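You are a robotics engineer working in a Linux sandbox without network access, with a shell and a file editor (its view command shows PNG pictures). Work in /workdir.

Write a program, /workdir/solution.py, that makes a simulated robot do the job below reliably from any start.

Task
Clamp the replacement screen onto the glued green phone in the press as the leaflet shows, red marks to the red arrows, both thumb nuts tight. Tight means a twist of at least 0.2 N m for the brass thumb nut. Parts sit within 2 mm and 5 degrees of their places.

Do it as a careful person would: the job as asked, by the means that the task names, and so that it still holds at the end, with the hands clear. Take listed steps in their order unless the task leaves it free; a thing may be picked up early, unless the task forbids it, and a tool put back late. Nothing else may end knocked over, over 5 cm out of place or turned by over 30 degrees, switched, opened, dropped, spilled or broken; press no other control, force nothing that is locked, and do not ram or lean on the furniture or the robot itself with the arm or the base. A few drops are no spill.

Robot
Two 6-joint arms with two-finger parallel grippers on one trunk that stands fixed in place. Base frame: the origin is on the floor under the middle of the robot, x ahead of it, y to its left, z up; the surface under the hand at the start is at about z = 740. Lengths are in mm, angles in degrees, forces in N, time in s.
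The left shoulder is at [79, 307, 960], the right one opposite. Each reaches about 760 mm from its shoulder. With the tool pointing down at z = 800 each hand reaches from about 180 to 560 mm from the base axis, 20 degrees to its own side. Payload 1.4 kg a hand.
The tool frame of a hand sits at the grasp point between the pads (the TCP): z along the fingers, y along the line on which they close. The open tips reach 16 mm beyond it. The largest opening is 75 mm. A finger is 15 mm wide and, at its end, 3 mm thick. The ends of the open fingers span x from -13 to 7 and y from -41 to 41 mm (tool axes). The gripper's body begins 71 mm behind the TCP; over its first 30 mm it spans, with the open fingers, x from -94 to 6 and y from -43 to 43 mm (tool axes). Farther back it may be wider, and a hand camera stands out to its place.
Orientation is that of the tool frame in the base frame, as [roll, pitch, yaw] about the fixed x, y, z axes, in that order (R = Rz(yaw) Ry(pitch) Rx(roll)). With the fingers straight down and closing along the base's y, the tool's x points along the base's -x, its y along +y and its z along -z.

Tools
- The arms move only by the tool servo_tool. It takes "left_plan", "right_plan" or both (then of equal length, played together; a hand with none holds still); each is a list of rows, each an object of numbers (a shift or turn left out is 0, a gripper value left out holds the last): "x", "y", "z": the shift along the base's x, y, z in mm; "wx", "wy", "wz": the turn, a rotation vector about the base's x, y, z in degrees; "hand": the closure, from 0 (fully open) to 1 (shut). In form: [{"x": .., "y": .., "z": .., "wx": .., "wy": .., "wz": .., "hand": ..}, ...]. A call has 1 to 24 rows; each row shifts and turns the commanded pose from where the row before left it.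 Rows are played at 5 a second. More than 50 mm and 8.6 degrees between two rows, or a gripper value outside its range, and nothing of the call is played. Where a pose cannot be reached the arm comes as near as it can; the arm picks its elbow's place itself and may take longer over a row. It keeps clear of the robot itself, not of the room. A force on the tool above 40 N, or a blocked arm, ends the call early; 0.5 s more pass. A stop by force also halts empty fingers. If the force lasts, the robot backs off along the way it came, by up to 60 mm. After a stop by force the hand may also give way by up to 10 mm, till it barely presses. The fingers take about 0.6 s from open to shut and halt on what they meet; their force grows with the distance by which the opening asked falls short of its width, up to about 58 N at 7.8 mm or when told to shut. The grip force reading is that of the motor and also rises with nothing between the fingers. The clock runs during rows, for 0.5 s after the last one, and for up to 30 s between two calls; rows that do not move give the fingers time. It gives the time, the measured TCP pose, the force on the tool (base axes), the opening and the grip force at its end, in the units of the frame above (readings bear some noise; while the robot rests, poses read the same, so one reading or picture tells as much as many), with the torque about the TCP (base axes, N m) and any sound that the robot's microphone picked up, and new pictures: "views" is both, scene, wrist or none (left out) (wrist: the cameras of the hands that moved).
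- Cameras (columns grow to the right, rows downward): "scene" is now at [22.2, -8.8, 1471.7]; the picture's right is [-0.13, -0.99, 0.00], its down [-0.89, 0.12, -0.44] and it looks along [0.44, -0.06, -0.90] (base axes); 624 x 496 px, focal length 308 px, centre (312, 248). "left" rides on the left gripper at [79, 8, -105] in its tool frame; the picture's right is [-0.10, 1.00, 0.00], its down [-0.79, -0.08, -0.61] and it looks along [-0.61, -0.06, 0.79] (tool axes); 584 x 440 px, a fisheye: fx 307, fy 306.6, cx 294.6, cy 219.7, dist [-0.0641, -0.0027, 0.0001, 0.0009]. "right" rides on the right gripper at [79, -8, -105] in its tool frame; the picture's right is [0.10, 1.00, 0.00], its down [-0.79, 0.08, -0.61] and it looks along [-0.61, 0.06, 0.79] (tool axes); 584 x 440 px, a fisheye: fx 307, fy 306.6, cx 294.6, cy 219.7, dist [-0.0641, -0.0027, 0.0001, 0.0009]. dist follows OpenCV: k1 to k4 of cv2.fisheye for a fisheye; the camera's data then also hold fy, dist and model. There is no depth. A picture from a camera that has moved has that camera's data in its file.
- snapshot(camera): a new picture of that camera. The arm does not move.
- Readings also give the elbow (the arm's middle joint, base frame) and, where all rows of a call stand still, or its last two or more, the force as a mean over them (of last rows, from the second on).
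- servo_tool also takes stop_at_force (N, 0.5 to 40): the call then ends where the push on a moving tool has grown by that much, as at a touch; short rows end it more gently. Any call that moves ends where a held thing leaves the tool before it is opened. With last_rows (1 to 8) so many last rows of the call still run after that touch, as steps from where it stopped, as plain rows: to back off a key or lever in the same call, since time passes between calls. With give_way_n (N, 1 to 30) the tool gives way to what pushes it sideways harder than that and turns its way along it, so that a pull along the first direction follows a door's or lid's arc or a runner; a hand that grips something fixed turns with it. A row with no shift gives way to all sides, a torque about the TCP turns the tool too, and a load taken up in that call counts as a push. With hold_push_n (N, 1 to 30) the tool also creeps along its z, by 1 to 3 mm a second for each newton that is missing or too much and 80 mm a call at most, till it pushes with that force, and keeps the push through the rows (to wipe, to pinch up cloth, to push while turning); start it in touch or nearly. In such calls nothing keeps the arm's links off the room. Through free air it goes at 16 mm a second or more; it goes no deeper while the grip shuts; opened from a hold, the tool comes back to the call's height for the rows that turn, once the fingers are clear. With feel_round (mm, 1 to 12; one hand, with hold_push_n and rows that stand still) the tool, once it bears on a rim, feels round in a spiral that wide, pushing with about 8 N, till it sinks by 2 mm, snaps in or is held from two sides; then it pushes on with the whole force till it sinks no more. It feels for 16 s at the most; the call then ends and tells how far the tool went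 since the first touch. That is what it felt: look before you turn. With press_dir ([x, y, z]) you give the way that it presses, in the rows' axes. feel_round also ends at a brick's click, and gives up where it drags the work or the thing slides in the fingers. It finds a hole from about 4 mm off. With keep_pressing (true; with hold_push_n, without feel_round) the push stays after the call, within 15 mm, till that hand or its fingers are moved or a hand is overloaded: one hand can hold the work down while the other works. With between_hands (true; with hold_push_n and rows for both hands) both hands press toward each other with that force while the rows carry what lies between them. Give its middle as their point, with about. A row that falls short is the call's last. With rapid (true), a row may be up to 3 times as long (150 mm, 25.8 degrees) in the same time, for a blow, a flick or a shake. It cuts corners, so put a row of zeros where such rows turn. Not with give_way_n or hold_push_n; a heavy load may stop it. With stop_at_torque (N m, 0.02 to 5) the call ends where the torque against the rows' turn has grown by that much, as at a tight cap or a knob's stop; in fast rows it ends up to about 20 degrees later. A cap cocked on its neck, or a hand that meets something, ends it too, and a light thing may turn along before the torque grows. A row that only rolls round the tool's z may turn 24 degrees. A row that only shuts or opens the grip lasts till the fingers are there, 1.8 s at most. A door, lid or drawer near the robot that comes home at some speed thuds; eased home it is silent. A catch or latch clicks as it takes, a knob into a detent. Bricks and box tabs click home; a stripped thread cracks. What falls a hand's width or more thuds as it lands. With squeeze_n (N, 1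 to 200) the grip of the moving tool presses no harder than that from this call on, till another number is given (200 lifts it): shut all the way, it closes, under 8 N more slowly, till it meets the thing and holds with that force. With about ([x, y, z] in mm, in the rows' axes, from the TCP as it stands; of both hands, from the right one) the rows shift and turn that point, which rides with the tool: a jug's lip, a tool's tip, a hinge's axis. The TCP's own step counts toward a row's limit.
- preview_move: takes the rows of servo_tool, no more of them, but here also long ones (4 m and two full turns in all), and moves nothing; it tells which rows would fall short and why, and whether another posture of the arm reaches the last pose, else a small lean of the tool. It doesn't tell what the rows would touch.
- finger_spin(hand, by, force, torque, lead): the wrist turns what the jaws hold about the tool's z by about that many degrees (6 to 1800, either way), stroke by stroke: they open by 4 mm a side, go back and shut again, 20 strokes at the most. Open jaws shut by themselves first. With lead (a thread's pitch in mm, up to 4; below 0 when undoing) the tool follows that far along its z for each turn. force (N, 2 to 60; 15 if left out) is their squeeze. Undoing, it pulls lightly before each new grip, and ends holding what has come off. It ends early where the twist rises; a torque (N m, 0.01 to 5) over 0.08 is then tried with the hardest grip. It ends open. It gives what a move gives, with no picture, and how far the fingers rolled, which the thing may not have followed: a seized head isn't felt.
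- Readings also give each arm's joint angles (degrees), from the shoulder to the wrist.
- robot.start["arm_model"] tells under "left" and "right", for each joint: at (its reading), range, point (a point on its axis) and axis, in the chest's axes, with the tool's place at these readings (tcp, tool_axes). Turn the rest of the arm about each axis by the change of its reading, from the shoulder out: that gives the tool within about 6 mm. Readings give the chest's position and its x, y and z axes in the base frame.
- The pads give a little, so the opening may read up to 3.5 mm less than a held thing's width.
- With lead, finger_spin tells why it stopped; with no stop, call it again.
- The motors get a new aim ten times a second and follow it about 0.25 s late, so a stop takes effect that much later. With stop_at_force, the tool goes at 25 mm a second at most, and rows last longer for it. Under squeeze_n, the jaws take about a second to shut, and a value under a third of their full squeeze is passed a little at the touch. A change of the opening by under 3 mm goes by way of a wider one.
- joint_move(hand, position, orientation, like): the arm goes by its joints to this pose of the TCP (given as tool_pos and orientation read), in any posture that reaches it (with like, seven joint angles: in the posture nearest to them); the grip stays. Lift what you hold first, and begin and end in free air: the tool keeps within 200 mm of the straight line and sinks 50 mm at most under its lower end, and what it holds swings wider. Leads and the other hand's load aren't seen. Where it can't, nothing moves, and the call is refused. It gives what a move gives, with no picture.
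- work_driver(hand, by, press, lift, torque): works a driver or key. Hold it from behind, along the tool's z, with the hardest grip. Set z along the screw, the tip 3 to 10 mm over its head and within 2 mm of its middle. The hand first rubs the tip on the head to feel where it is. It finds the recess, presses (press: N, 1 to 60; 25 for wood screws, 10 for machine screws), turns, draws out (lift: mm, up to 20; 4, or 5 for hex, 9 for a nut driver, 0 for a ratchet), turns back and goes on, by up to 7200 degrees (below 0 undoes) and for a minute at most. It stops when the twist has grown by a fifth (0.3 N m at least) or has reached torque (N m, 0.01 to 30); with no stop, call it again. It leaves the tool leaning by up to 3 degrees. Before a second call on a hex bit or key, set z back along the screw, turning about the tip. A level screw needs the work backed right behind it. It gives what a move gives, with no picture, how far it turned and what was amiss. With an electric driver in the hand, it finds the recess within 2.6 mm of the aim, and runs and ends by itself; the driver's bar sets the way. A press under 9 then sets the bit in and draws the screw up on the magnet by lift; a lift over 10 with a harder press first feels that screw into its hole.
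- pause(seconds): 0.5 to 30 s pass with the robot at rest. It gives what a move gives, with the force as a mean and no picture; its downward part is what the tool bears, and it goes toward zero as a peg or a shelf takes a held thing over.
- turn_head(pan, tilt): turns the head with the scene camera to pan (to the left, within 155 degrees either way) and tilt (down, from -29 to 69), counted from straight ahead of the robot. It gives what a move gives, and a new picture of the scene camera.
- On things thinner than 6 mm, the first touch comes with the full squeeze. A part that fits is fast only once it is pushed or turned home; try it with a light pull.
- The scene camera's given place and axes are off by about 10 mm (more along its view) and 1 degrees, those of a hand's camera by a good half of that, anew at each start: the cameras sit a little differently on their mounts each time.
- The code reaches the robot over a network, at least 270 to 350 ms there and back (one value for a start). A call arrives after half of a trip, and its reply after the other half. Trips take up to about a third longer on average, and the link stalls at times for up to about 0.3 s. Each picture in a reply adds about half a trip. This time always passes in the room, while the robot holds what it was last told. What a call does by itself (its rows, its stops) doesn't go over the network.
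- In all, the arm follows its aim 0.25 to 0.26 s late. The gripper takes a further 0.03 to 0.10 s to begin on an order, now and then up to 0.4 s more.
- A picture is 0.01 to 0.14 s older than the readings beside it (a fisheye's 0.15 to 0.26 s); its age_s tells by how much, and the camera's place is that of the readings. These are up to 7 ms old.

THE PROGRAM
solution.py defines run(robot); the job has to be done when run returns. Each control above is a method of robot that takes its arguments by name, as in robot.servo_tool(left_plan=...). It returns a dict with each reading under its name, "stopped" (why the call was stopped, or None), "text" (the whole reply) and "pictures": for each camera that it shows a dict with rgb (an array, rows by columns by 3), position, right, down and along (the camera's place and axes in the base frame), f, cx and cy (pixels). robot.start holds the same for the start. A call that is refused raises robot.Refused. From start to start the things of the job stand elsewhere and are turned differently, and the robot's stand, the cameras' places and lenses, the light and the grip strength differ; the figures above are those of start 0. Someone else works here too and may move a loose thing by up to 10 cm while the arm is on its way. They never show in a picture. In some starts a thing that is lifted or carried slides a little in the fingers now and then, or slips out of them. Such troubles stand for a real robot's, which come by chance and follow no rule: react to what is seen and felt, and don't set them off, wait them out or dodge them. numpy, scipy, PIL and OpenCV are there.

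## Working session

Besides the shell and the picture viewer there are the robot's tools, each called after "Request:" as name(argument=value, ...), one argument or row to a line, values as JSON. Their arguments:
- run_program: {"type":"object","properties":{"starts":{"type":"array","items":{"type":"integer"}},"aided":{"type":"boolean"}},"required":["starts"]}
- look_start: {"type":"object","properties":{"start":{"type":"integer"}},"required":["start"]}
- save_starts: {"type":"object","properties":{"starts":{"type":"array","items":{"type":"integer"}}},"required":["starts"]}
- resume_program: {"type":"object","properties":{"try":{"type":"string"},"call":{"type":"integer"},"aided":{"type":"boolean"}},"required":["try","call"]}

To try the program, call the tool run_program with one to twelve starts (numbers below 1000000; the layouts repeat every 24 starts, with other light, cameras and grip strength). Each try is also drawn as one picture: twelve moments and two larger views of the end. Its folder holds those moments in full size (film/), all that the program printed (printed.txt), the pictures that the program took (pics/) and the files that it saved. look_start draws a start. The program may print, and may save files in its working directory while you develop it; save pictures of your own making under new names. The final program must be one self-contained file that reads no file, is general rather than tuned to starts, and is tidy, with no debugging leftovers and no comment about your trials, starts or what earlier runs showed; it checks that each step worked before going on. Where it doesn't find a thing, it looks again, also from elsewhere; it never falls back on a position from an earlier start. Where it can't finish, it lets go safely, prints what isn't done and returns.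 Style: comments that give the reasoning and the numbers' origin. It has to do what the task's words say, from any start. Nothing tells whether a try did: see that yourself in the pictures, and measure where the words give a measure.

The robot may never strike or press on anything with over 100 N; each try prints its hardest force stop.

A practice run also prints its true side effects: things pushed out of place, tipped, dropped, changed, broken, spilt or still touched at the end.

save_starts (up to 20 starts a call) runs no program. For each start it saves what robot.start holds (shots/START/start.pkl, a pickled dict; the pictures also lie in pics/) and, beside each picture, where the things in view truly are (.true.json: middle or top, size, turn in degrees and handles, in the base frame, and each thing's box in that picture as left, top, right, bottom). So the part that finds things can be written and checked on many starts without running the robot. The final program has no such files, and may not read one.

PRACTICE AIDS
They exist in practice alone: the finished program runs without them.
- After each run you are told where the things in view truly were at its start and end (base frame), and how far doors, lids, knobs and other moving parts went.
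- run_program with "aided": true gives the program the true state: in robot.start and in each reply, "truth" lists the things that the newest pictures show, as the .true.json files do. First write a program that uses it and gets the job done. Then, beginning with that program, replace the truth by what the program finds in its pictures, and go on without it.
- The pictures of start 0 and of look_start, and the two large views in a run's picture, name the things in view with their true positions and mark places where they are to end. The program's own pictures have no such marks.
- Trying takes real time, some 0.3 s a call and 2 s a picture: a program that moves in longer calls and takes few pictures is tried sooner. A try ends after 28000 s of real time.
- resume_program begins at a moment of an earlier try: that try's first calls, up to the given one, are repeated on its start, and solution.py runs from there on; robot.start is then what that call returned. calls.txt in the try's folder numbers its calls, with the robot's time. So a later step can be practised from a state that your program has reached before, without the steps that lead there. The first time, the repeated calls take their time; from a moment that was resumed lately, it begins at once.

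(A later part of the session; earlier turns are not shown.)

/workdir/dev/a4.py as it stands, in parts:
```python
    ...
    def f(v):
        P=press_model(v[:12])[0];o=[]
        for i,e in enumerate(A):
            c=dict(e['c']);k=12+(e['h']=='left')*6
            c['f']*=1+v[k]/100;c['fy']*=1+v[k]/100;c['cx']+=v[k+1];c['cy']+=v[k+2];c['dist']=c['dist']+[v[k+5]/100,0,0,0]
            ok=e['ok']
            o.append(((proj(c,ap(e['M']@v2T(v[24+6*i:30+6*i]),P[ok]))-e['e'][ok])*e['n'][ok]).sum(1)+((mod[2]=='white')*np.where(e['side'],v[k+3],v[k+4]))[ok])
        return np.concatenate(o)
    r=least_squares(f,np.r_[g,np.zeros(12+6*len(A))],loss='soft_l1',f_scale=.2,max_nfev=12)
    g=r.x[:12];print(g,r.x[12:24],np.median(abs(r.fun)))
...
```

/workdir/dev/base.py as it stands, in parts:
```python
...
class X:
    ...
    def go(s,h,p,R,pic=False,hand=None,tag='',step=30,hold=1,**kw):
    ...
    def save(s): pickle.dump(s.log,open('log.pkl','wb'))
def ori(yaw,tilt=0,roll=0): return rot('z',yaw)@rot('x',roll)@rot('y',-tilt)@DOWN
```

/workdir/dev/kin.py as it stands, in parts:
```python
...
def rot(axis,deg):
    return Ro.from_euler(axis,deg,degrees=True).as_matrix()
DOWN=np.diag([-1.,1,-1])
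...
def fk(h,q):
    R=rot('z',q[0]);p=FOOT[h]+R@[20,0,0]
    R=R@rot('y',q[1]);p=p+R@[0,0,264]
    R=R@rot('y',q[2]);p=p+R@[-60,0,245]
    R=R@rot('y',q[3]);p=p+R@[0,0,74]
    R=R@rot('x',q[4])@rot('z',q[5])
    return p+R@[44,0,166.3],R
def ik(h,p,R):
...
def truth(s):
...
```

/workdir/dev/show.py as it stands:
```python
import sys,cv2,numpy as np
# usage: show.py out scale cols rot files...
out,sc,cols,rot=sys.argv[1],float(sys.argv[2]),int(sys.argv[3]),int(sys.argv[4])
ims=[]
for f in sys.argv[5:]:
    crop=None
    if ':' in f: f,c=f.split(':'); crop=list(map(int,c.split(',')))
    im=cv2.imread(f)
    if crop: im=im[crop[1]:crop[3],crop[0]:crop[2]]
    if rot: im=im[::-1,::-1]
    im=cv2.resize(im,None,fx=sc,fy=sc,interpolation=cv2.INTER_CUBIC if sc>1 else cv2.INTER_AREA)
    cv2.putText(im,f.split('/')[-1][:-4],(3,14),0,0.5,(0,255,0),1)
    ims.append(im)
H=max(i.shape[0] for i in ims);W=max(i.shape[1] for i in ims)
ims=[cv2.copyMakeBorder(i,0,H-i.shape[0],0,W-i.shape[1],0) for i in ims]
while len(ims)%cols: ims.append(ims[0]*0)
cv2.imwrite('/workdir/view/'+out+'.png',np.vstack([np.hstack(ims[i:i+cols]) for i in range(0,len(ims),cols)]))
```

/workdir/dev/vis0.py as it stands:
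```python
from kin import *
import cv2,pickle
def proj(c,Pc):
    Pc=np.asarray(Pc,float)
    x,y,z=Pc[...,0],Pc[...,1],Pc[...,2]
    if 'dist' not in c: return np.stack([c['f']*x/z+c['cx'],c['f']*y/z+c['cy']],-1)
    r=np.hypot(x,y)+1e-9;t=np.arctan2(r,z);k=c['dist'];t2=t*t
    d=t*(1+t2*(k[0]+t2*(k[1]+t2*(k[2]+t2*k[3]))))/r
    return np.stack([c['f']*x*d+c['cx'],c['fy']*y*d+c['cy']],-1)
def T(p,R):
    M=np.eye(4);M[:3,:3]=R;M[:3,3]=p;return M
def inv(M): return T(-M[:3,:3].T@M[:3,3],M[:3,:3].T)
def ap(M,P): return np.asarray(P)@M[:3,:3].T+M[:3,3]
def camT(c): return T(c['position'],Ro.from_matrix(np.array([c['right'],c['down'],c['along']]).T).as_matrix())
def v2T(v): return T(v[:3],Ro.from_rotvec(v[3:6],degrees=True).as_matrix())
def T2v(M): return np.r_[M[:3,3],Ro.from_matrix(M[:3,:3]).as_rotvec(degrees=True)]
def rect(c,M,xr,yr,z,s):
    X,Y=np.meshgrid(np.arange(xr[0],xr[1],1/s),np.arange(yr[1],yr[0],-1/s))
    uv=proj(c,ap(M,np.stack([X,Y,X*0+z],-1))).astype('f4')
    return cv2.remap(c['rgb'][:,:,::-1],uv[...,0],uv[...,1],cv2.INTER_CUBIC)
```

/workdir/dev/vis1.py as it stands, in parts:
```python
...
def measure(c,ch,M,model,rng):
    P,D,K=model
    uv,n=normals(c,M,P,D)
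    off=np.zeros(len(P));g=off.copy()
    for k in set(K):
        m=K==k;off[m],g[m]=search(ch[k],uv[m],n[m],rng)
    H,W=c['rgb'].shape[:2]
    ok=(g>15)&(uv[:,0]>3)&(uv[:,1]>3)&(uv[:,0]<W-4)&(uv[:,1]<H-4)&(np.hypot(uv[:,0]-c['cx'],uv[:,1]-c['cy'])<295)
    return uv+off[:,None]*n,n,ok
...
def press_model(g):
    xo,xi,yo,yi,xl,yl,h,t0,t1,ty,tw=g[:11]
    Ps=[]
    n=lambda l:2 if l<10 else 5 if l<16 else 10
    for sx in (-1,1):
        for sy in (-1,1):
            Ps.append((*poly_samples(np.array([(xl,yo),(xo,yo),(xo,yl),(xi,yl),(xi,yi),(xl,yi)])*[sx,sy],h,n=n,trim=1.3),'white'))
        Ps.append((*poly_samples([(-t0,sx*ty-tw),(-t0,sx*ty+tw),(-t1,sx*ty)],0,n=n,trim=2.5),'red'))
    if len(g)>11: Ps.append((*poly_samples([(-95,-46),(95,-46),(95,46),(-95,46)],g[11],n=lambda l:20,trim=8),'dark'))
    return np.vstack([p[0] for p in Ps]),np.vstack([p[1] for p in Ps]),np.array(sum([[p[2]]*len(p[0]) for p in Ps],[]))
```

```bash
cd /workdir/dev; sed -i 's/return np.concatenate(o)/return np.concatenate(o+[(v[:12]-g)*.3,v[12:24]*.05])/; s/max_nfev=12)/max_nfev=25,x_scale=.02)/' a4.py; sed -i 's/n=lambda l:2 if l<10 else 5 if l<16 else 10/n=lambda l:2 if l<10 else 7/' vis1.py; time python3 a4.py
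```

```text
[68.06 63.07 37.59 30.5  34.21 12.56  4.02 91.18 78.08 34.1   6.13 -0.63] [ 0.03  0.99  0.58  0.29  0.19 -0.07  0.08  0.35  1.66  0.48  0.42  0.07] 0.10895783034219525
[67.94 63.09 37.51 30.51 34.22 12.6   4.05 91.2  77.92 34.09  6.08 -0.65] [-0.12  0.45  0.69  0.36  0.25 -0.05 -0.14  0.17  1.77  0.53  0.49  0.11] 0.10056724969422581
right press 158 0.2 [ 2.24  0.68  0.11 -0.36 -1.23 -1.88]
right press 135 0.21 [ 1.99  0.96  0.13 -0.09 -1.14 -2.24]
right press 97 0.18 [-0.98 -0.1   1.44 -0.44 -1.29 -1.52]
right press 153 0.2 [ 2.26  1.72  1.24 -0.5  -0.98 -1.72]
right press 154 0.19 [ 2.75  1.11  0.53 -0.76 -1.18 -1.69]
right press 151 0.23 [ 3.27  0.19  1.44 -0.53 -0.94 -2.08]
right press 146 0.22 [ 2.82  1.36  1.17 -0.89 -1.16 -1.58]
right press 99 0.19 [ 4.69 -2.88 -1.69 -1.01 -1.13 -1.93]
right press 155 0.18 [ 3.23 -1.55 -2.24 -0.84 -1.25 -1.92]
right press 159 0.22 [ 0.48  1.38  0.02 -0.33 -1.48 -1.77]
right press 124 0.2 [-1.87  3.51  0.88  0.67 -0.73 -1.84]
right press 150 0.25 [ 3.35 -0.28  0.94 -0.27 -0.88 -2.15]
right j0 127 0.28 [ 4.25 -0.68  0.47 -0.35 -0.96 -2.19]
right j0 147 0.28 [ 2.35  1.82  1.15 -0.32 -0.98 -1.87]
right j0 164 0.23 [ 2.13  1.58  1.07 -0.36 -0.92 -1.85]
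right j0 157 0.24 [ 3.51 -0.46  0.73 -0.28 -0.88 -2.16]
right j1 161 0.28 [ 3.75 -0.57  0.97 -0.32 -0.91 -2.18]
right j1 154 0.3 [ 3.39 -0.52  0.19 -0.31 -0.87 -2.16]
right j1 155 0.23 [ 3.46 -0.76 -0.08 -0.39 -0.82 -2.17]
right j1 154 0.21 [ 3.17 -0.14  0.2  -0.46 -0.8  -2.1 ]
right j2 140 0.23 [ 3.21 -0.16  0.65 -0.33 -0.83 -2.19]
right j2 156 0.24 [ 3.16 -0.27  0.4  -0.28 -0.81 -2.1 ]
right j2 154 0.23 [ 3.19 -0.51  0.56 -0.47 -0.86 -2.11]
right j2 155 0.22 [ 3.24 -0.28  0.53 -0.36 -0.84 -2.07]
right j3 132 0.25 [ 2.91  0.43  0.68 -0.26 -0.8  -2.15]
right j3 146 0.25 [ 3.12  0.02  0.51 -0.34 -0.83 -2.09]
right j3 160 0.22 [ 3.15 -0.49  0.26 -0.43 -0.94 -2.05]
right j3 157 0.23 [ 3.22 -0.17  0.48 -0.36 -0.82 -2.06]
right j4 154 0.22 [ 2.86 -0.24  0.71 -0.43 -0.69 -2.09]
right j4 157 0.25 [ 3.44 -0.47  0.34 -0.4  -0.85 -2.03]
right j4 149 0.25 [ 4.17 -0.73  0.44 -0.43 -1.08 -2.17]
right j4 156 0.27 [ 2.98  0.48  0.46 -0.18 -0.83 -2.06]
right j5 161 0.24 [ 3.12  0.28  0.61 -0.29 -0.86 -2.04]
right j5 159 0.23 [ 3.2   0.2   0.27 -0.22 -0.79 -2.14]
right j5 145 0.24 [ 2.71  0.48  0.37 -0.24 -0.86 -2.14]
right j5 149 0.23 [ 3.28 -0.02  0.54 -0.33 -0.72 -2.03]
left press 144 0.36 [ -3.07 -12.39  -2.77  -0.33   2.26  -1.37]
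left press 108 0.2 [ 5.14 -9.49 -3.64 -0.91  1.41 -1.1 ]
left press 133 0.27 [-13.43  -8.21  -1.9   -0.99   2.28  -1.23]
left press 128 0.31 [-13.57  -6.43  -3.53  -0.74   2.83  -1.24]
left press 134 0.22 [-10.44  -5.42  -2.24  -1.01   2.9   -1.23]
left press 130 0.34 [-17.18  -0.16  -3.69  -0.57   2.72  -1.43]
left press 112 0.3 [ -0.76 -10.07  -2.1   -1.27   1.16  -0.69]
left press 105 0.23 [11.27 -1.33 -3.76 -0.73  0.78 -0.74]
left press 123 0.25 [11.51 -0.09 -3.74  0.68  0.59 -0.89]
left press 87 0.14 [ -1.15 -12.84  -3.07   0.05   0.58  -0.86]
left press 141 0.31 [-8.2  -8.98 -2.3  -1.12  1.47 -1.01]
real	0m19.568s
user	0m23.308s
sys	0m0.448s
```

```bash
cd /workdir/dev; sed -i 's/    lin=im$/    lin=255*(im\/255)**2.2/; s/ok=(g>15)/ok=(g>10)/' vis1.py; sed -i 's/g=np.array(\[69,.*/g=np.array([68,63,37.5,30.5,34,12.5,4,91,78,34,6,-.5])/' a4.py; python3 a4.py | head -3; cat > a5.py <<'E'
from vis1 import *
L=pickle.load(open('press0.pkl','rb'))
for h in ('right','left'):
    A=[e for e in L if e['h']==h]
    mount=v2T(np.median([T2v(inv(T(*e['meas']))@camT(e['c'])) for e in A],0));print(mount.round(4).tolist())
    for e in A:
        e['q']=ik(h,*e['meas'])[0]; e['s']=np.clip((e['qc']-e['q'])/[.15,1,.6,.4,.4,.4],-1,1)
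    for mode in range(3):
        def f(v):
            o=[]
            for e in A:
                C=T(*fk(h,e['q']+v[:6]+v[15:21]*e['s']*(mode>1)))@mount@v2T(v[6:12]*(mode>0))
                E=T2v(inv(T(np.array([465,-20,755])+v[12:15],rot('z',-90)))@C@e['M'])
                o.append(E*[1,1,1,3,3,3])
            return np.concatenate(o+[v[:6]/1.5*.3,v[6:9]/4*.3,v[9:12]/.6*.3,v[12:15]*[2,2,.1],v[15:]])
        r=least_squares(f,np.zeros(21))
        print(h,mode,r.x[:6],r.x[6:12],r.x[12:15],r.x[15:],'\n   rms',r.fun[:6*len(A)].reshape(-1,6).std(0)/[1,1,1,3,3,3])
E
python3 a5.py
```

```text
[67.83 62.8  37.45 30.35 33.99 12.5   3.82 90.73 78.25 33.96  5.75 -0.81] [-0.08  1.22 -1.61 -0.06  0.03 -0.25 -0.05  1.05  0.84  0.02  0.08 -0.03] 0.10363528358367434
[67.82 62.8  37.44 30.35 34.01 12.51  3.84 90.69 78.27 33.94  5.74 -0.83] [-0.07  1.29 -1.78 -0.03  0.03 -0.29 -0.07  1.15  1.14  0.04  0.1  -0.01] 0.11803616704233975
right press 167 0.06 [ 2.02  0.44  0.8  -0.27 -1.16 -1.84]
[[0.0974, -0.7874, -0.6087, 79.7097], [0.9952, 0.0775, 0.0591, -8.2846], [0.0006, -0.6115, 0.7912, -104.8928], [0.0, 0.0, 0.0, 1.0]]
right 0 [-0.15  0.74  0.6  -0.53 -1.21 -1.92] [-0. -0.  0.  0. -0. -0.] [-1.04  0.37 -7.41] [0. 0. 0. 0. 0. 0.] 
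   rms [1.13 1.91 0.38 0.09 0.11 0.13]
right 1 [-0.66  0.74 -0.32  0.45 -1.18 -2.06] [ 2.41  3.47 -0.15 -0.04  0.4  -0.26] [-0.29 -0.23 -0.61] [0. 0. 0. 0. 0. 0.] 
   rms [0.91 0.64 0.36 0.07 0.11 0.13]
right 2 [-0.65  0.97 -0.46  0.39 -1.16 -2.03] [ 2.28  4.5  -1.4  -0.13  0.38 -0.26] [-0.11 -0.08 -0.31] [-0.15 -0.06  0.   -0.03 -0.11  0.  ] 
   rms [0.52 0.33 0.22 0.07 0.08 0.07]
[[-0.0979, -0.7865, -0.6098, 79.7231], [0.9952, -0.0776, -0.0597, 7.4791], [-0.0004, -0.6127, 0.7903, -104.9808], [0.0, 0.0, 0.0, 1.0]]
left 0 [ 0.52 -3.33  0.8   1.63 -1.43  0.22] [0. 0. 0. 0. 0. 0.] [ 0.92  1.81 22.38] [0. 0. 0. 0. 0. 0.] 
   rms [4.13 8.75 1.28 0.48 0.38 0.19]
left 1 [-0.59 -2.13  2.05 -1.31 -1.31 -0.95] [ 8.1  -2.69 -7.87  0.79  0.79 -0.1 ] [0.15 0.02 8.97] [0. 0. 0. 0. 0. 0.] 
   rms [1.2  0.77 0.58 0.13 0.17 0.18]
left 2 [-0.67 -1.99  2.24 -1.62 -1.39 -1.  ] [ 8.34 -1.08 -9.28  0.72  0.75 -0.15] [ 0.2  -0.15  9.22] [-0.16 -0.   -0.05 -0.01 -0.16 -0.06] 
   rms [0.49 0.23 0.54 0.11 0.11 0.09]
```

```bash
cd /workdir; cat > dev/e2.py <<'E'
def run(robot):
    x=X(robot)
    x.go('left',[380,480,800],ori(20,20))
    x.go('right',[480,-480,800],ori(-10,25))
    for hv in (0,.33,.66,1):
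        for h in ('left','right'):
            x.go(h,*x.cmd[h],True,hand=hv,tag='fing',hold=4)
    x.go('right',[380,-100,830],ori(0,0))
    x.go('right',[350,-10,800],ori(0,0))
    x.go('left',[350,300,880],ori(-90,30),hand=0)
    x.go('left',[350,65,860],ori(-90,55),True,tag='side')
    x.go('right',[350,-10,800],ori(-90,0),['left'],hand=0.6,tag='side',hold=4)
    x.go('right',[350,-110,830],ori(60,0),['scene'],tag='side')
    x.go('left',[350,400,880],ori(0,0))
    # stud pull
    x.go('right',[465,-98,830],ori(30,5),hand=0.5)
    x.go('right',[465,-98,785],ori(30,5),True,tag='stud')
    x.go('right',[465,-98,785],ori(30,5),hand=1,hold=5,squeeze_n=15,tag='pull')
    for d in (5,10,15,20,0):
        e=x.go('right',[465-d*.5,-98+d*.87,785],ori(30,5),d==20,tag='pull')
        print(d,e['meas'][0],e['qc']-ik('right',*e['meas'])[0],e['r']['right_force'],e['r']['right_torque'],e['r']['right_gripper_width'],[t for t in e.get('truth',[]) if 'base' in t['name']])
    x.go('right',[465,-98,785],ori(30,5),hand=.5,hold=4)
    x.go('right',[465,-98,840],ori(30,5))
    # press on the black board and drag
    x.go('right',[350,-320,800],ori(0,15),hand=1)
    for z in (775,770,765,760,755,750,745,740):
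        e=x.go('right',[350,-320,z],ori(0,15),tag='push')
        print(z,e['meas'][0],e['qc']-ik('right',*e['meas'])[0],e['r']['right_force'],e['r']['right_torque'])
    for d in (10,20,30):
        e=x.go('right',[350-d,-320,740],ori(0,15),d==30,tag='push')
        print(d,e['meas'][0],e['qc']-ik('right',*e['meas'])[0],e['r']['right_force'],e['r']['right_torque'])
    x.go('right',[320,-320,820],ori(0,15))
    x.save()
E
cat dev/kin.py dev/base.py dev/e2.py > solution.py
```

```text
(no output)
```

Request:
run_program(
  starts=[0],
  aided=true,
)

```text
start 0: the program ran to its end; ended at 84 s after 52 calls; force stops 0; side effects: none; picture: runs/006_start0/film.png
truly, at the start (base frame, mm): glued green phone middle [439.0, 298.0, 757.0], turned -120.0 degrees; replacement screen middle [522.0, 250.0, 754.0], turned -120.0 degrees; yellow rubber pad middle [415.0, -297.0, 756.0], turned -68.0 degrees; blue pressure plate middle [496.0, -263.0, 757.0], turned -68.0 degrees; brass thumb nut middle [411.0, -393.0, 753.0], turned 101.0 degrees; brass thumb nut middle [365.0, -57.0, 747.0], turned -20.0 degrees; black press board middle [418.0, -295.0, 747.0], turned -68.0 degrees; screen press base middle [465.0, -20.0, 765.0], turned -90.0 degrees; grey screen board middle [479.0, 275.0, 746.0], turned -120.0 degrees
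truly, at the end (base frame, mm): glued green phone middle [439.0, 298.0, 757.0], turned -120.0 degrees; replacement screen middle [522.0, 250.0, 754.0], turned -120.0 degrees; yellow rubber pad middle [415.0, -297.0, 756.0], turned -68.0 degrees; blue pressure plate middle [496.0, -263.0, 757.0], turned -68.0 degrees; brass thumb nut middle [411.0, -393.0, 753.0], turned 101.0 degrees; brass thumb nut middle [365.0, -57.0, 747.0], turned -20.0 degrees; black press board middle [418.0, -295.0, 747.0], turned -68.0 degrees; grey screen board middle [479.0, 275.0, 746.0], turned -120.0 degrees; screen press base middle [465.0, -20.0, 765.0], turned -90.0 degrees
SKIP side right [350. -10. 800.] [ 40.31  34.34 102.5   43.16  -0.   130.31] 147.1156962990641
5 [464.7 -94.8 788. ] [ 0.1   0.25  0.26 -0.2  -0.21  0.8 ] [-2.0, -0.4, 1.5] [-0.13, -0.13, 0.02] 5.8 []
10 [463.6 -93.2 788.1] [ 0.41  0.28  0.23 -0.19 -0.4   0.91] [-2.6, -1.9, 0.2] [-0.05, -0.07, 0.08] 5.8 []
15 [463.6 -92.6 788.1] [ 0.82  0.19  0.41 -0.26 -0.79  1.11] [-1.8, -2.4, 0.3] [0.09, 0.02, 0.07] 5.8 []
20 [463.2 -91.9 788.1] [ 1.09  0.19  0.39 -0.22 -1.48  1.28] [0.8, -3.1, 0.6] [0.12, 0.07, -0.01] 5.8 [{'name': 'screen press base', 'centre': [465.0, -20.0, 765.0], 'size': [190.0, 92.0, 50.0], 'yaw': -90.0, 'tilt': 0, 'foot_top_z': [740.0, 790.0]}]
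0 [465.1 -95.9 788. ] [-0.47  0.37  0.03 -0.07 -0.7  -0.17] [-1.6, 0.5, -0.1] [-0.07, -0.04, 0.02] 5.8 []
775 [ 354.  -320.7  779.9] [-0.06  0.71  0.53 -0.51 -0.3  -0.17] [-0.4, -0.3, 2.2] [0.01, 0.03, -0.02]
770 [ 353.  -320.9  774.5] [-0.02  0.63  0.56 -0.77 -0.3  -0.12] [0.6, 0.4, 1.3] [0.0, 0.01, -0.03]
765 [ 353.2 -320.7  768.9] [-0.06  0.56  0.45 -0.49 -0.31 -0.16] [1.2, 1.0, 1.0] [0.0, 0.02, -0.03]
760 [ 352.9 -320.8  764.1] [-0.03  0.67  0.37 -0.51 -0.3  -0.14] [1.1, 0.2, 1.3] [-0.04, 0.06, -0.06]
755 [ 353.3 -320.6  762.3] [-0.08  1.27  0.58 -1.33 -0.31 -0.18] [-0.9, 0.6, 6.1] [-0.01, 0.06, -0.01]
750 [ 353.3 -320.4  761.9] [-0.12  2.23  0.74 -2.45 -0.32 -0.22] [-1.8, 0.3, 11.9] [-0.02, 0.06, -0.03]
745 [ 353.3 -320.8  761.7] [-0.04  3.24  0.9  -3.61 -0.3  -0.14] [-3.8, 1.2, 16.1] [-0.04, 0.09, 0.01]
740 [ 353.4 -320.9  761.3] [-0.02  4.21  1.04 -4.73 -0.3  -0.13] [-6.0, -0.2, 22.5] [-0.01, 0.13, -0.02]
10 [ 352.9 -321.2  761.4] [-0.05  3.57  2.25 -4.2  -0.26 -0.27] [-2.5, 0.9, 24.4] [-0.04, 0.19, -0.05]
20 [ 352.1 -321.2  761.6] [-0.12  3.41  2.5  -2.39 -0.15 -0.37] [-3.3, 1.3, 22.8] [-0.04, 0.18, -0.02]
30 [ 351.  -321.2  761.8] [-0.17  3.32  2.46 -0.16 -0.02 -0.48] [-1.0, 0.8, 20.7] [0.0, 0.1, -0.01]
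```

```bash
cd /workdir/runs/006_start0/pics; ls *.png | tr '\n' ' '; python3 /workdir/dev/show.py a 1 3 0 $(ls *.png | sed -n '4p;5p;8p;10,15p')
```

```text
000_left.png 000_right.png 000_scene.png 005_left.png 007_right.png 010_left.png 012_right.png 015_left.png 017_right.png 019_left.png 022_right.png 029_left.png 032_scene.png 037_right.png 045_right.png 064_right.png 
```

View /workdir/view/a.png

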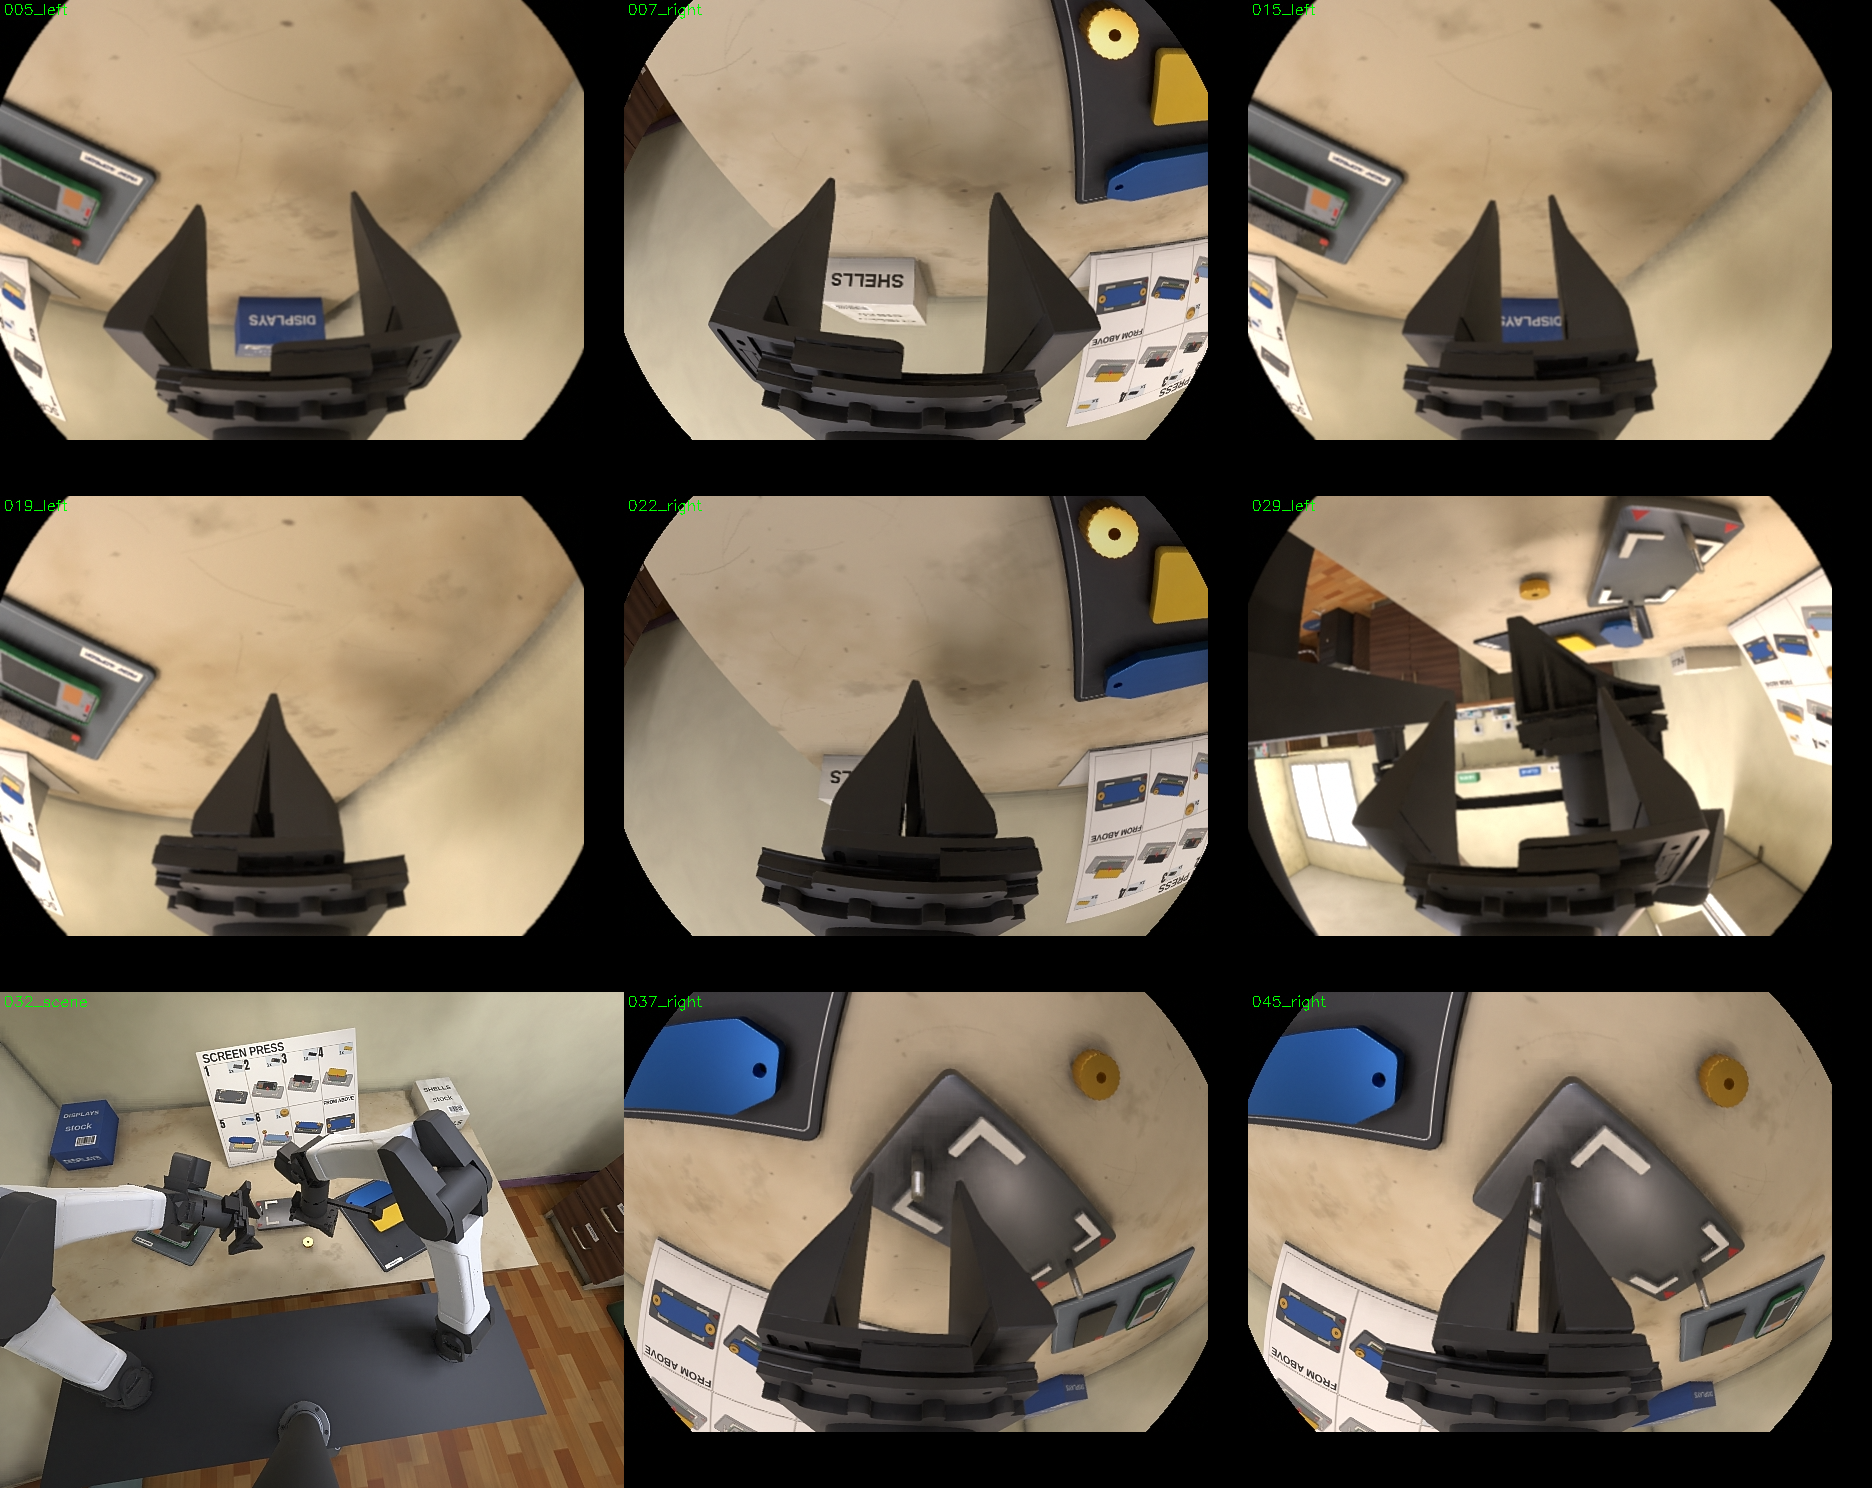

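```bash
cd /workdir; cat > dev/e3.py <<'E'
def run(robot):
    x=X(robot)
    for n,p in (('phone',[439,298]),('screen',[522,250])):
        for z,yaw,tilt in ((810,-120+10,0),(785,-120+5,10),(800,-30,5),(790,60,-10)):
            x.go('left',[*p,z],ori(yaw,tilt),True,tag=n)
    for n,p in (('pad',[415,-297]),('plate',[496,-263])):
        for z,yaw,tilt in ((810,112,0),(785,112,10),(800,22,5),(790,-68,-10)):
            x.go('right',[*p,z],ori(yaw,tilt),True,tag=n)
    x.go('right',[380,-100,830],ori(0,0))
    for z,yaw,tilt in ((785,0,0),(780,60,20)):
        x.go('right',[365,-57,z],ori(yaw,tilt),True,tag='nut')
    x.go('right',[350,-10,790],ori(0,0),hand=1)
    x.go('left',[350,300,880],ori(-90,30),hand=0)
    x.go('left',[370,50,860],ori(-90,35),True,tag='side')
    x.go('left',[350,400,880],ori(0,0))
    x.go('right',[380,-100,830],ori(0,0))
    x.go('right',[465,-98,830],ori(30,5),hand=0.5)
    x.go('right',[465,-98,780],ori(30,5),tag='stud')
    x.go('right',[465,-98,780],ori(30,5),hand=1,hold=5,squeeze_n=40,tag='pull')
    for d in (20,40,60,80,0):
        e=x.go('right',[465+d*.5,-98-d*.87,780],ori(30,5,-d*.15),tag='pull')
        print(d,e['meas'][0],e['qc']-ik('right',*e['meas'])[0],e['r']['right_force'],e['r']['right_torque'],e['r']['right_gripper_width'])
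    x.go('right',[465,-98,785],ori(30,5),hand=.5,hold=4)
    x.go('right',[465,-98,840],ori(30,5))
    x.go('right',[350,-200,840],ori(22,10),hand=1)
    p=np.array([418,-295,0])+rot('z',22)@[-60,125,0]
    x.go('right',p+[0,0,800],ori(22,10))
    x.go('right',p+[0,0,752],ori(22,10))
    for d in (20,40,60,0):
        e=x.go('right',p+rot('z',22)@[0,-d,752],ori(22,10,-d*.12),d==60,tag='push')
        print(d,e['meas'][0],e['qc']-ik('right',*e['meas'])[0],e['r']['right_force'],e['r']['right_torque'])
    x.go('right',p+[0,0,820],ori(22,10))
    x.save()
E
cat dev/kin.py dev/base.py dev/e3.py > solution.py
```

```text
(no output)
```

Request:
run_program(
  starts=[0],
  aided=true,
)

```text
start 0: the program ran to its end; ended at 114 s after 62 calls; force stops 0; side effects: none; picture: runs/007_start0/film.png
truly, at the start (base frame, mm): glued green phone middle [439.0, 298.0, 757.0], turned -120.0 degrees; replacement screen middle [522.0, 250.0, 754.0], turned -120.0 degrees; yellow rubber pad middle [415.0, -297.0, 756.0], turned -68.0 degrees; blue pressure plate middle [496.0, -263.0, 757.0], turned -68.0 degrees; brass thumb nut middle [411.0, -393.0, 753.0], turned 101.0 degrees; brass thumb nut middle [365.0, -57.0, 747.0], turned -20.0 degrees; black press board middle [418.0, -295.0, 747.0], turned -68.0 degrees; screen press base middle [465.0, -20.0, 765.0], turned -90.0 degrees; grey screen board middle [479.0, 275.0, 746.0], turned -120.0 degrees
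truly, at the end (base frame, mm): glued green phone middle [439.0, 298.0, 757.0], turned -120.0 degrees; replacement screen middle [522.0, 250.0, 754.0], turned -120.0 degrees; yellow rubber pad middle [423.0, -306.0, 756.0], turned -65.0 degrees; blue pressure plate middle [503.0, -270.0, 757.0], turned -65.0 degrees; brass thumb nut middle [423.0, -403.0, 753.0], turned 103.0 degrees; brass thumb nut middle [365.0, -57.0, 747.0], turned -20.0 degrees; black press board middle [427.0, -305.0, 747.0], turned -65.0 degrees; screen press base middle [471.0, -32.0, 765.0], turned -86.0 degrees; grey screen board middle [479.0, 275.0, 746.0], turned -120.0 degrees
!! side None ['left hand out of reach, approached as far as the arm can: row 9 (row 9: the arm would meet the other arm; short by 25.0 mm and 1.0 degrees)']
20 [466.6 -97.5 785.7] [-1.47  0.92 -0.27 -0.26  2.41 -1.44] [-7.6, 0.5, 1.9] [-0.27, -0.31, -0.02] 5.5
40 [467.6 -99.  785.9] [-2.65  0.97 -0.16 -0.9   5.21 -2.49] [-3.8, 7.3, 2.5] [-0.41, -0.06, -0.06] 5.5
60 [ 469.  -101.1  785.5] [-3.84  1.05 -0.13 -1.62  7.85 -2.9 ] [-9.1, 8.1, 1.4] [-0.2, -0.16, -0.03] 5.5
80 [ 478.9 -112.   785.9] [-3.7   1.41 -0.25 -1.57 10.19 -3.22] [-5.8, 9.6, 2.6] [0.07, 0.01, -0.03] 5.5
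0 [ 475.2 -104.   786.5] [ 0.87  0.55  0.62  0.29 -0.65  1.45] [2.2, -1.2, 3.4] [0.02, -0.07, 0.06] 5.9
20 [ 321.3 -209.5  756.4] [-0.91  0.84  0.32 -0.88  1.87 -1.02] [-0.9, 2.9, 2.7] [-0.02, 0.03, -0.06]
40 [ 324.4 -219.4  756.2] [-1.34  1.02  0.14 -1.23  4.27 -1.78] [-2.6, 4.0, 3.8] [0.07, 0.03, -0.01]
60 [ 327.5 -229.3  756.3] [-1.76  1.32  0.   -1.98  6.67 -2.35] [-4.1, 7.6, 7.2] [0.05, 0.0, -0.05]
0 [ 321.5 -208.4  756.4] [ 0.34  0.68  0.46 -0.68 -2.14  0.83] [-0.9, -2.3, 3.2] [-0.05, 0.03, 0.03]
```

```bash
cd /workdir/runs/007_start0/pics; python3 /workdir/dev/show.py a 1 3 0 $(ls *.png | sed -n '5p;7p;9p;11p;13p;15p;17p;19p;20,23p')
```

```text
(no output)
```

View /workdir/view/a.png

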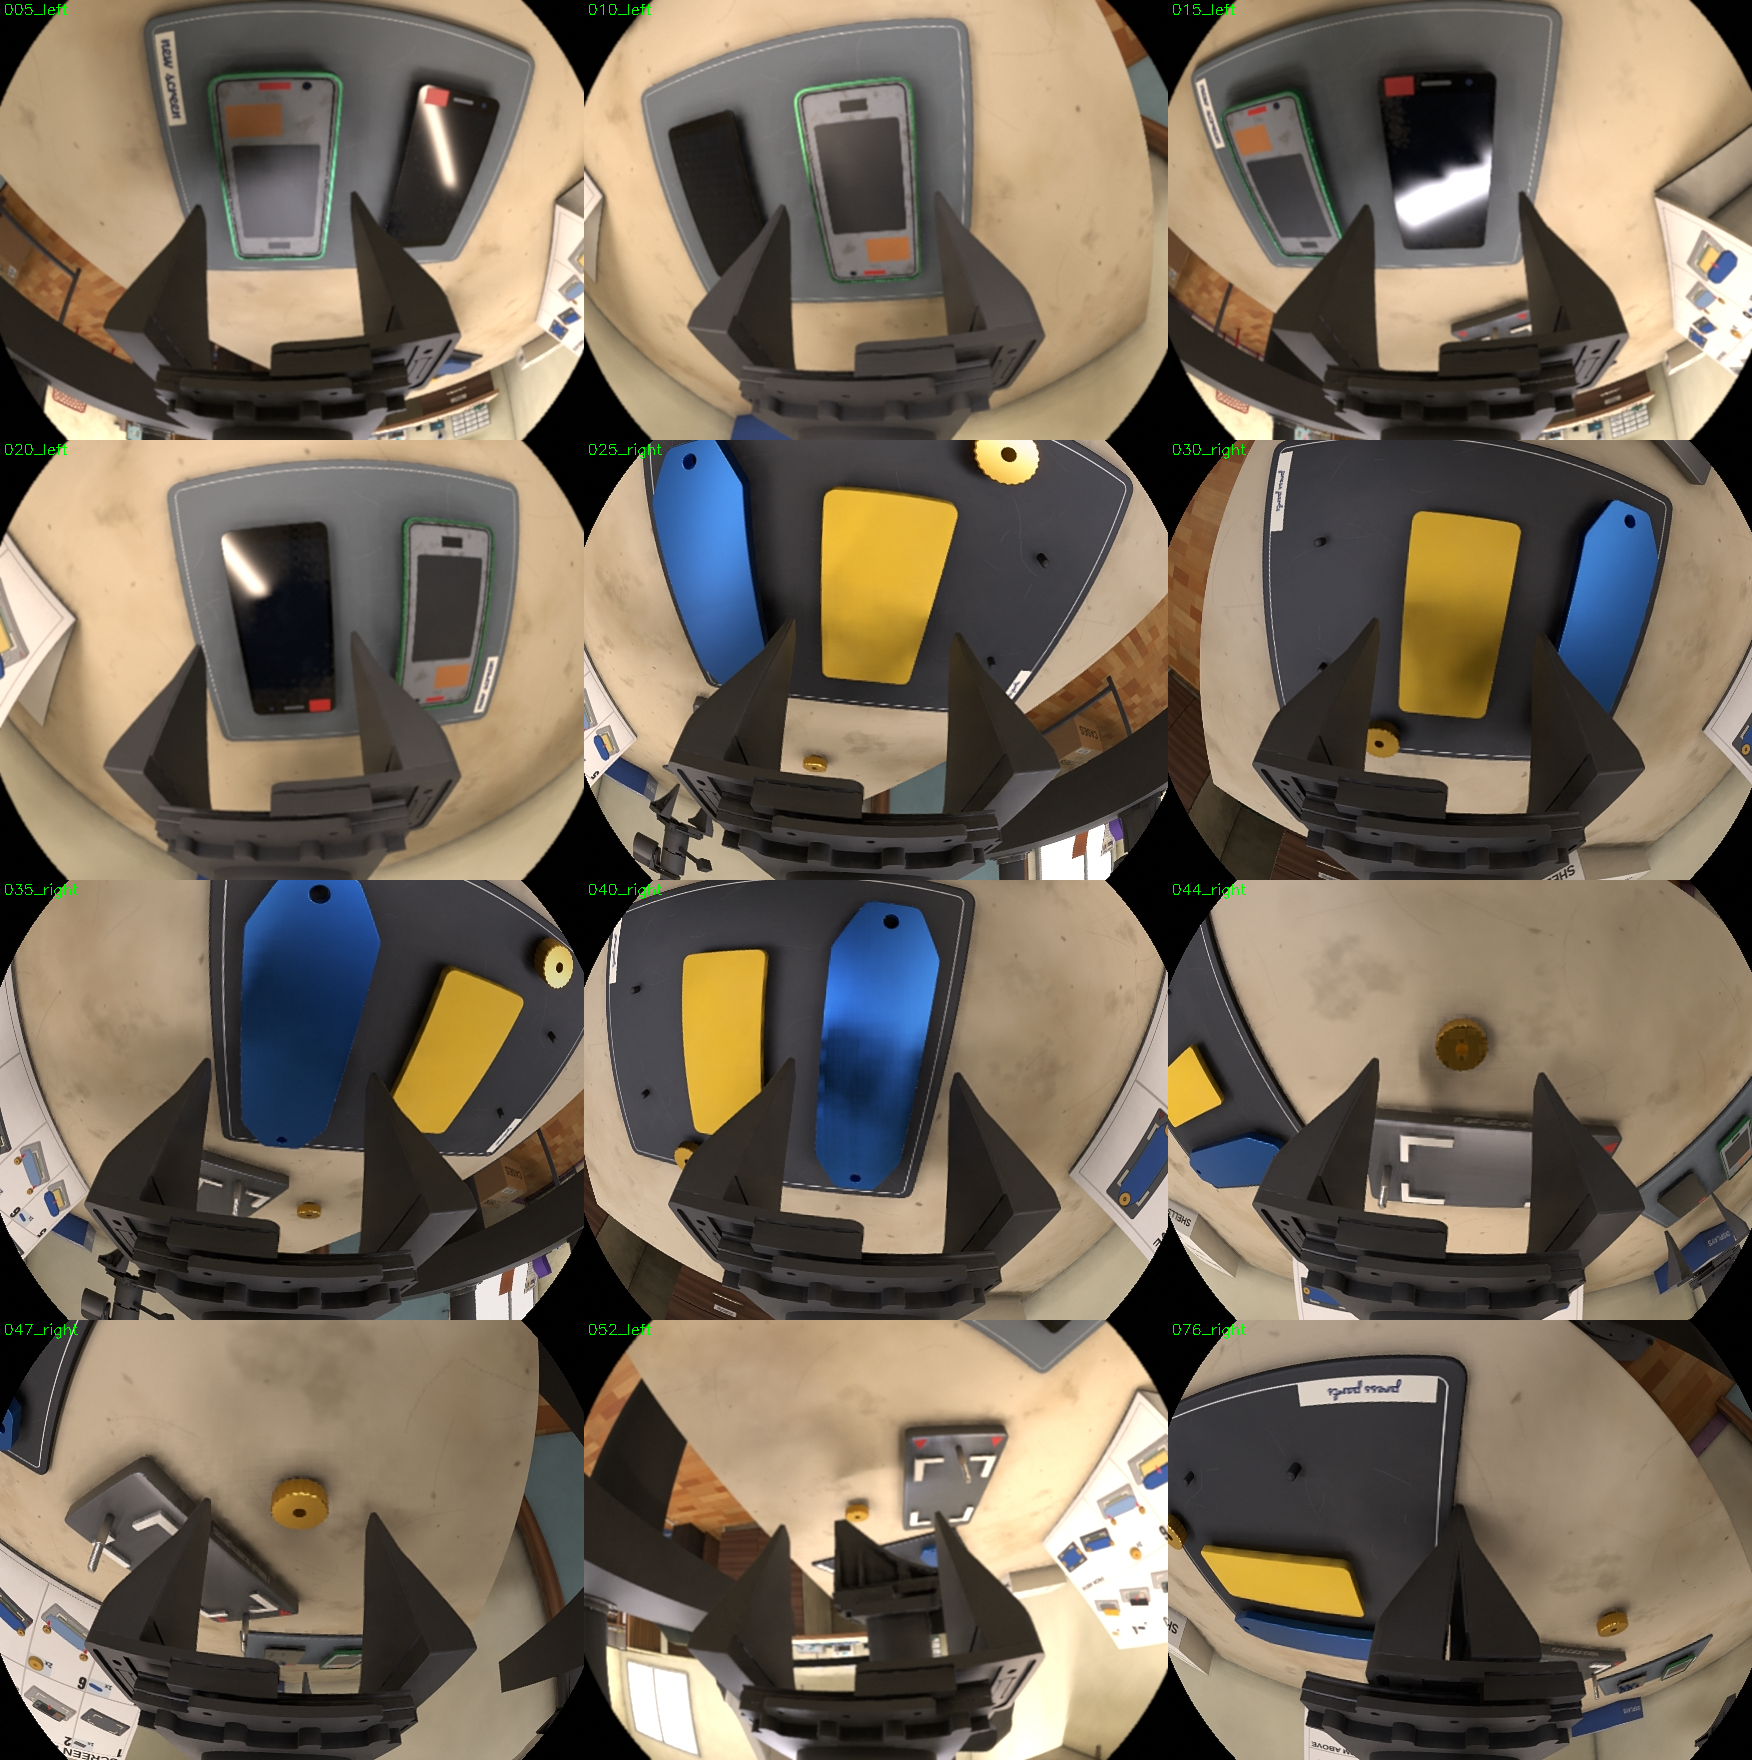

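```bash
cd /workdir/dev; cat > k3.py <<'E'
from kin import *
def ori(yaw,tilt=0,roll=0): return rot('z',yaw)@rot('x',roll)@rot('y',-tilt)@DOWN
def ok(h,p,R):
    q,m=ik(h,np.array(p,float)-R@[0,0,11],R); return m>7 and abs(q[3])<84 and abs(q[5])<114
for name,yaw,tilts in (('A',90,(0,10,15,20,25,30)),('B',-90,(0,-10,-20,-30))):
  for t in tilts:
    print(name,t,[(y,max([x for x in range(300,700,5) if all(ok('right',[x,y,z],ori(yaw,t)) for z in (760,805))]+[0])) for y in (-300,-120,-70,-40,-20,0,20,40,70,120)])
print('nut: stroke range by distance / tilt')
for d in range(440,600,20):
    print(d,[(t,sum(ok('right',[60+d,-300,790],ori(a,t)) for a in range(-120,121,2))*2,int(ok('right',[60+d,-300,810],ori(0,t)))) for t in (0,5,10,15,20,25,30)])
for s in range(24):
    o=truth(s);r=[]
    for n,h,sg in (('phone','left',0),('screen','left',0),('pad','right',180),('plate','right',180)):
        R=ori(o[n]['yaw']+sg,20);q,m=ik(h,o[n]['centre']-R@[0,0,11],R);r.append((n,int(m),int(q[3]),int(q[5])))
    print(s,r)
E
python3 k3.py | sed 's/np.int64//g'
```

```text
A 0 [(-300, 575), (-120, 525), (-70, 500), (-40, 480), (-20, 465), (0, 450), (20, 430), (40, 410), (70, 370), (120, 0)]
A 10 [(-300, 575), (-120, 545), (-70, 525), (-40, 505), (-20, 495), (0, 480), (20, 465), (40, 450), (70, 420), (120, 365)]
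A 15 [(-300, 575), (-120, 555), (-70, 535), (-40, 520), (-20, 510), (0, 495), (20, 485), (40, 470), (70, 445), (120, 390)]
A 20 [(-300, 575), (-120, 560), (-70, 545), (-40, 530), (-20, 520), (0, 510), (20, 500), (40, 485), (70, 465), (120, 420)]
A 25 [(-300, 575), (-120, 565), (-70, 555), (-40, 540), (-20, 535), (0, 525), (20, 515), (40, 500), (70, 480), (120, 440)]
A 30 [(-300, 570), (-120, 570), (-70, 560), (-40, 550), (-20, 545), (0, 535), (20, 525), (40, 515), (70, 500), (120, 460)]
B 0 [(-300, 575), (-120, 560), (-70, 545), (-40, 0), (-20, 0), (0, 0), (20, 0), (40, 0), (70, 0), (120, 0)]
B -10 [(-300, 570), (-120, 570), (-70, 560), (-40, 550), (-20, 545), (0, 0), (20, 0), (40, 0), (70, 0), (120, 0)]
B -20 [(-300, 565), (-120, 580), (-70, 575), (-40, 565), (-20, 560), (0, 555), (20, 0), (40, 0), (70, 0), (120, 0)]
B -30 [(-300, 560), (-120, 585), (-70, 580), (-40, 580), (-20, 575), (0, 570), (20, 565), (40, 0), (70, 0), (120, 0)]
nut: stroke range by distance / tilt
440 [(0, (238), 1), (5, (234), 1), (10, (230), 1), (15, (226), 1), (20, (222), 1), (25, (214), 1), (30, (210), 1)]
460 [(0, (238), 1), (5, (234), 1), (10, (230), 1), (15, (226), 1), (20, (222), 1), (25, (214), 1), (30, (210), 1)]
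480 [(0, (208), 0), (5, (234), 1), (10, (230), 1), (15, (226), 1), (20, (222), 1), (25, (218), 1), (30, (210), 1)]
500 [(0, (116), 0), (5, (234), 0), (10, (230), 1), (15, (226), 1), (20, (222), 1), (25, (210), 1), (30, (202), 1)]
520 [(0, (60), 0), (5, (64), 0), (10, (230), 0), (15, (190), 1), (20, (182), 1), (25, (178), 1), (30, (174), 1)]
540 [(0, (8), 0), (5, (0), 0), (10, (0), 0), (15, (74), 1), (20, (130), 1), (25, (146), 1), (30, (150), 1)]
560 [(0, (0), 0), (5, (0), 0), (10, (0), 0), (15, (0), 0), (20, (66), 1), (25, (110), 1), (30, (126), 1)]
580 [(0, (0), 0), (5, (0), 0), (10, (0), 0), (15, (0), 0), (20, (0), 0), (25, (62), 1), (30, (98), 1)]
0 [('phone', 129, 52, 123), ('screen', 49, 65, 117), ('pad', 159, 45, -115), ('plate', 80, 56, -110)]
1 [('phone', 122, 35, 69), ('screen', 29, 56, 73), ('pad', 23, 63, -85), ('plate', -64, 80, -86)]
2 [('phone', 137, 29, 58), ('screen', 50, 47, 64), ('pad', 153, 42, -105), ('plate', 70, 56, -102)]
3 [('phone', 89, 42, 72), ('screen', -3, 76, 75), ('pad', 78, 55, -104), ('plate', -5, 86, -102)]
4 [('phone', 155, 33, 78), ('screen', 60, 50, 80), ('pad', 98, 48, -96), ('plate', 10, 72, -95)]
5 [('phone', 75, 62, 125), ('screen', -4, 91, 119), ('pad', 52, 55, -89), ('plate', -35, 81, -89)]
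6 [('phone', 205, 34, 99), ('screen', 112, 46, 96), ('pad', 42, 57, -87), ('plate', -44, 80, -87)]
7 [('phone', 199, 28, 81), ('screen', 105, 42, 83), ('pad', 209, 25, -74), ('plate', 123, 38, -77)]
8 [('phone', 105, 54, 118), ('screen', 21, 72, 113), ('pad', 95, 57, -121), ('plate', 18, 75, -116)]
9 [('phone', 102, 33, 52), ('screen', 19, 55, 59), ('pad', 15, 68, -93), ('plate', -71, 82, -93)]
10 [('phone', 145, 30, 64), ('screen', 54, 48, 69), ('pad', 126, 49, -112), ('plate', 46, 63, -108)]
11 [('phone', 217, 29, 87), ('screen', 122, 41, 88), ('pad', 125, 48, -111), ('plate', 43, 64, -107)]
12 [('phone', 51, 69, 131), ('screen', -22, 92, 124), ('pad', 142, 38, -87), ('plate', 55, 54, -87)]
13 [('phone', 115, 43, 89), ('screen', 20, 65, 89), ('pad', 141, 40, -94), ('plate', 55, 56, -93)]
14 [('phone', 132, 48, 111), ('screen', 44, 63, 107), ('pad', 70, 50, -86), ('plate', -17, 80, -87)]
15 [('phone', 162, 38, 96), ('screen', 68, 53, 95), ('pad', 29, 66, -101), ('plate', -55, 84, -99)]
16 [('phone', 89, 53, 105), ('screen', -1, 86, 102), ('pad', 116, 41, -85), ('plate', 29, 61, -86)]
17 [('phone', 106, 32, 51), ('screen', 24, 53, 58), ('pad', 104, 51, -108), ('plate', 21, 70, -105)]
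18 [('phone', 139, 27, 51), ('screen', 57, 44, 58), ('pad', 80, 43, -71), ('plate', -3, 76, -74)]
19 [('phone', 202, 22, 63), ('screen', 112, 36, 69), ('pad', 143, 40, -93), ('plate', 55, 56, -92)]
20 [('phone', 183, 30, 80), ('screen', 88, 45, 82), ('pad', 91, 48, -91), ('plate', 3, 75, -91)]
21 [('phone', 178, 26, 67), ('screen', 86, 42, 72), ('pad', 91, 53, -108), ('plate', 8, 77, -105)]
22 [('phone', 110, 30, 44), ('screen', 34, 48, 51), ('pad', 79, 59, -120), ('plate', 3, 83, -115)]
23 [('phone', 119, 39, 78), ('screen', 25, 60, 81), ('pad', 62, 52, -86), ('plate', -26, 80, -87)]
```

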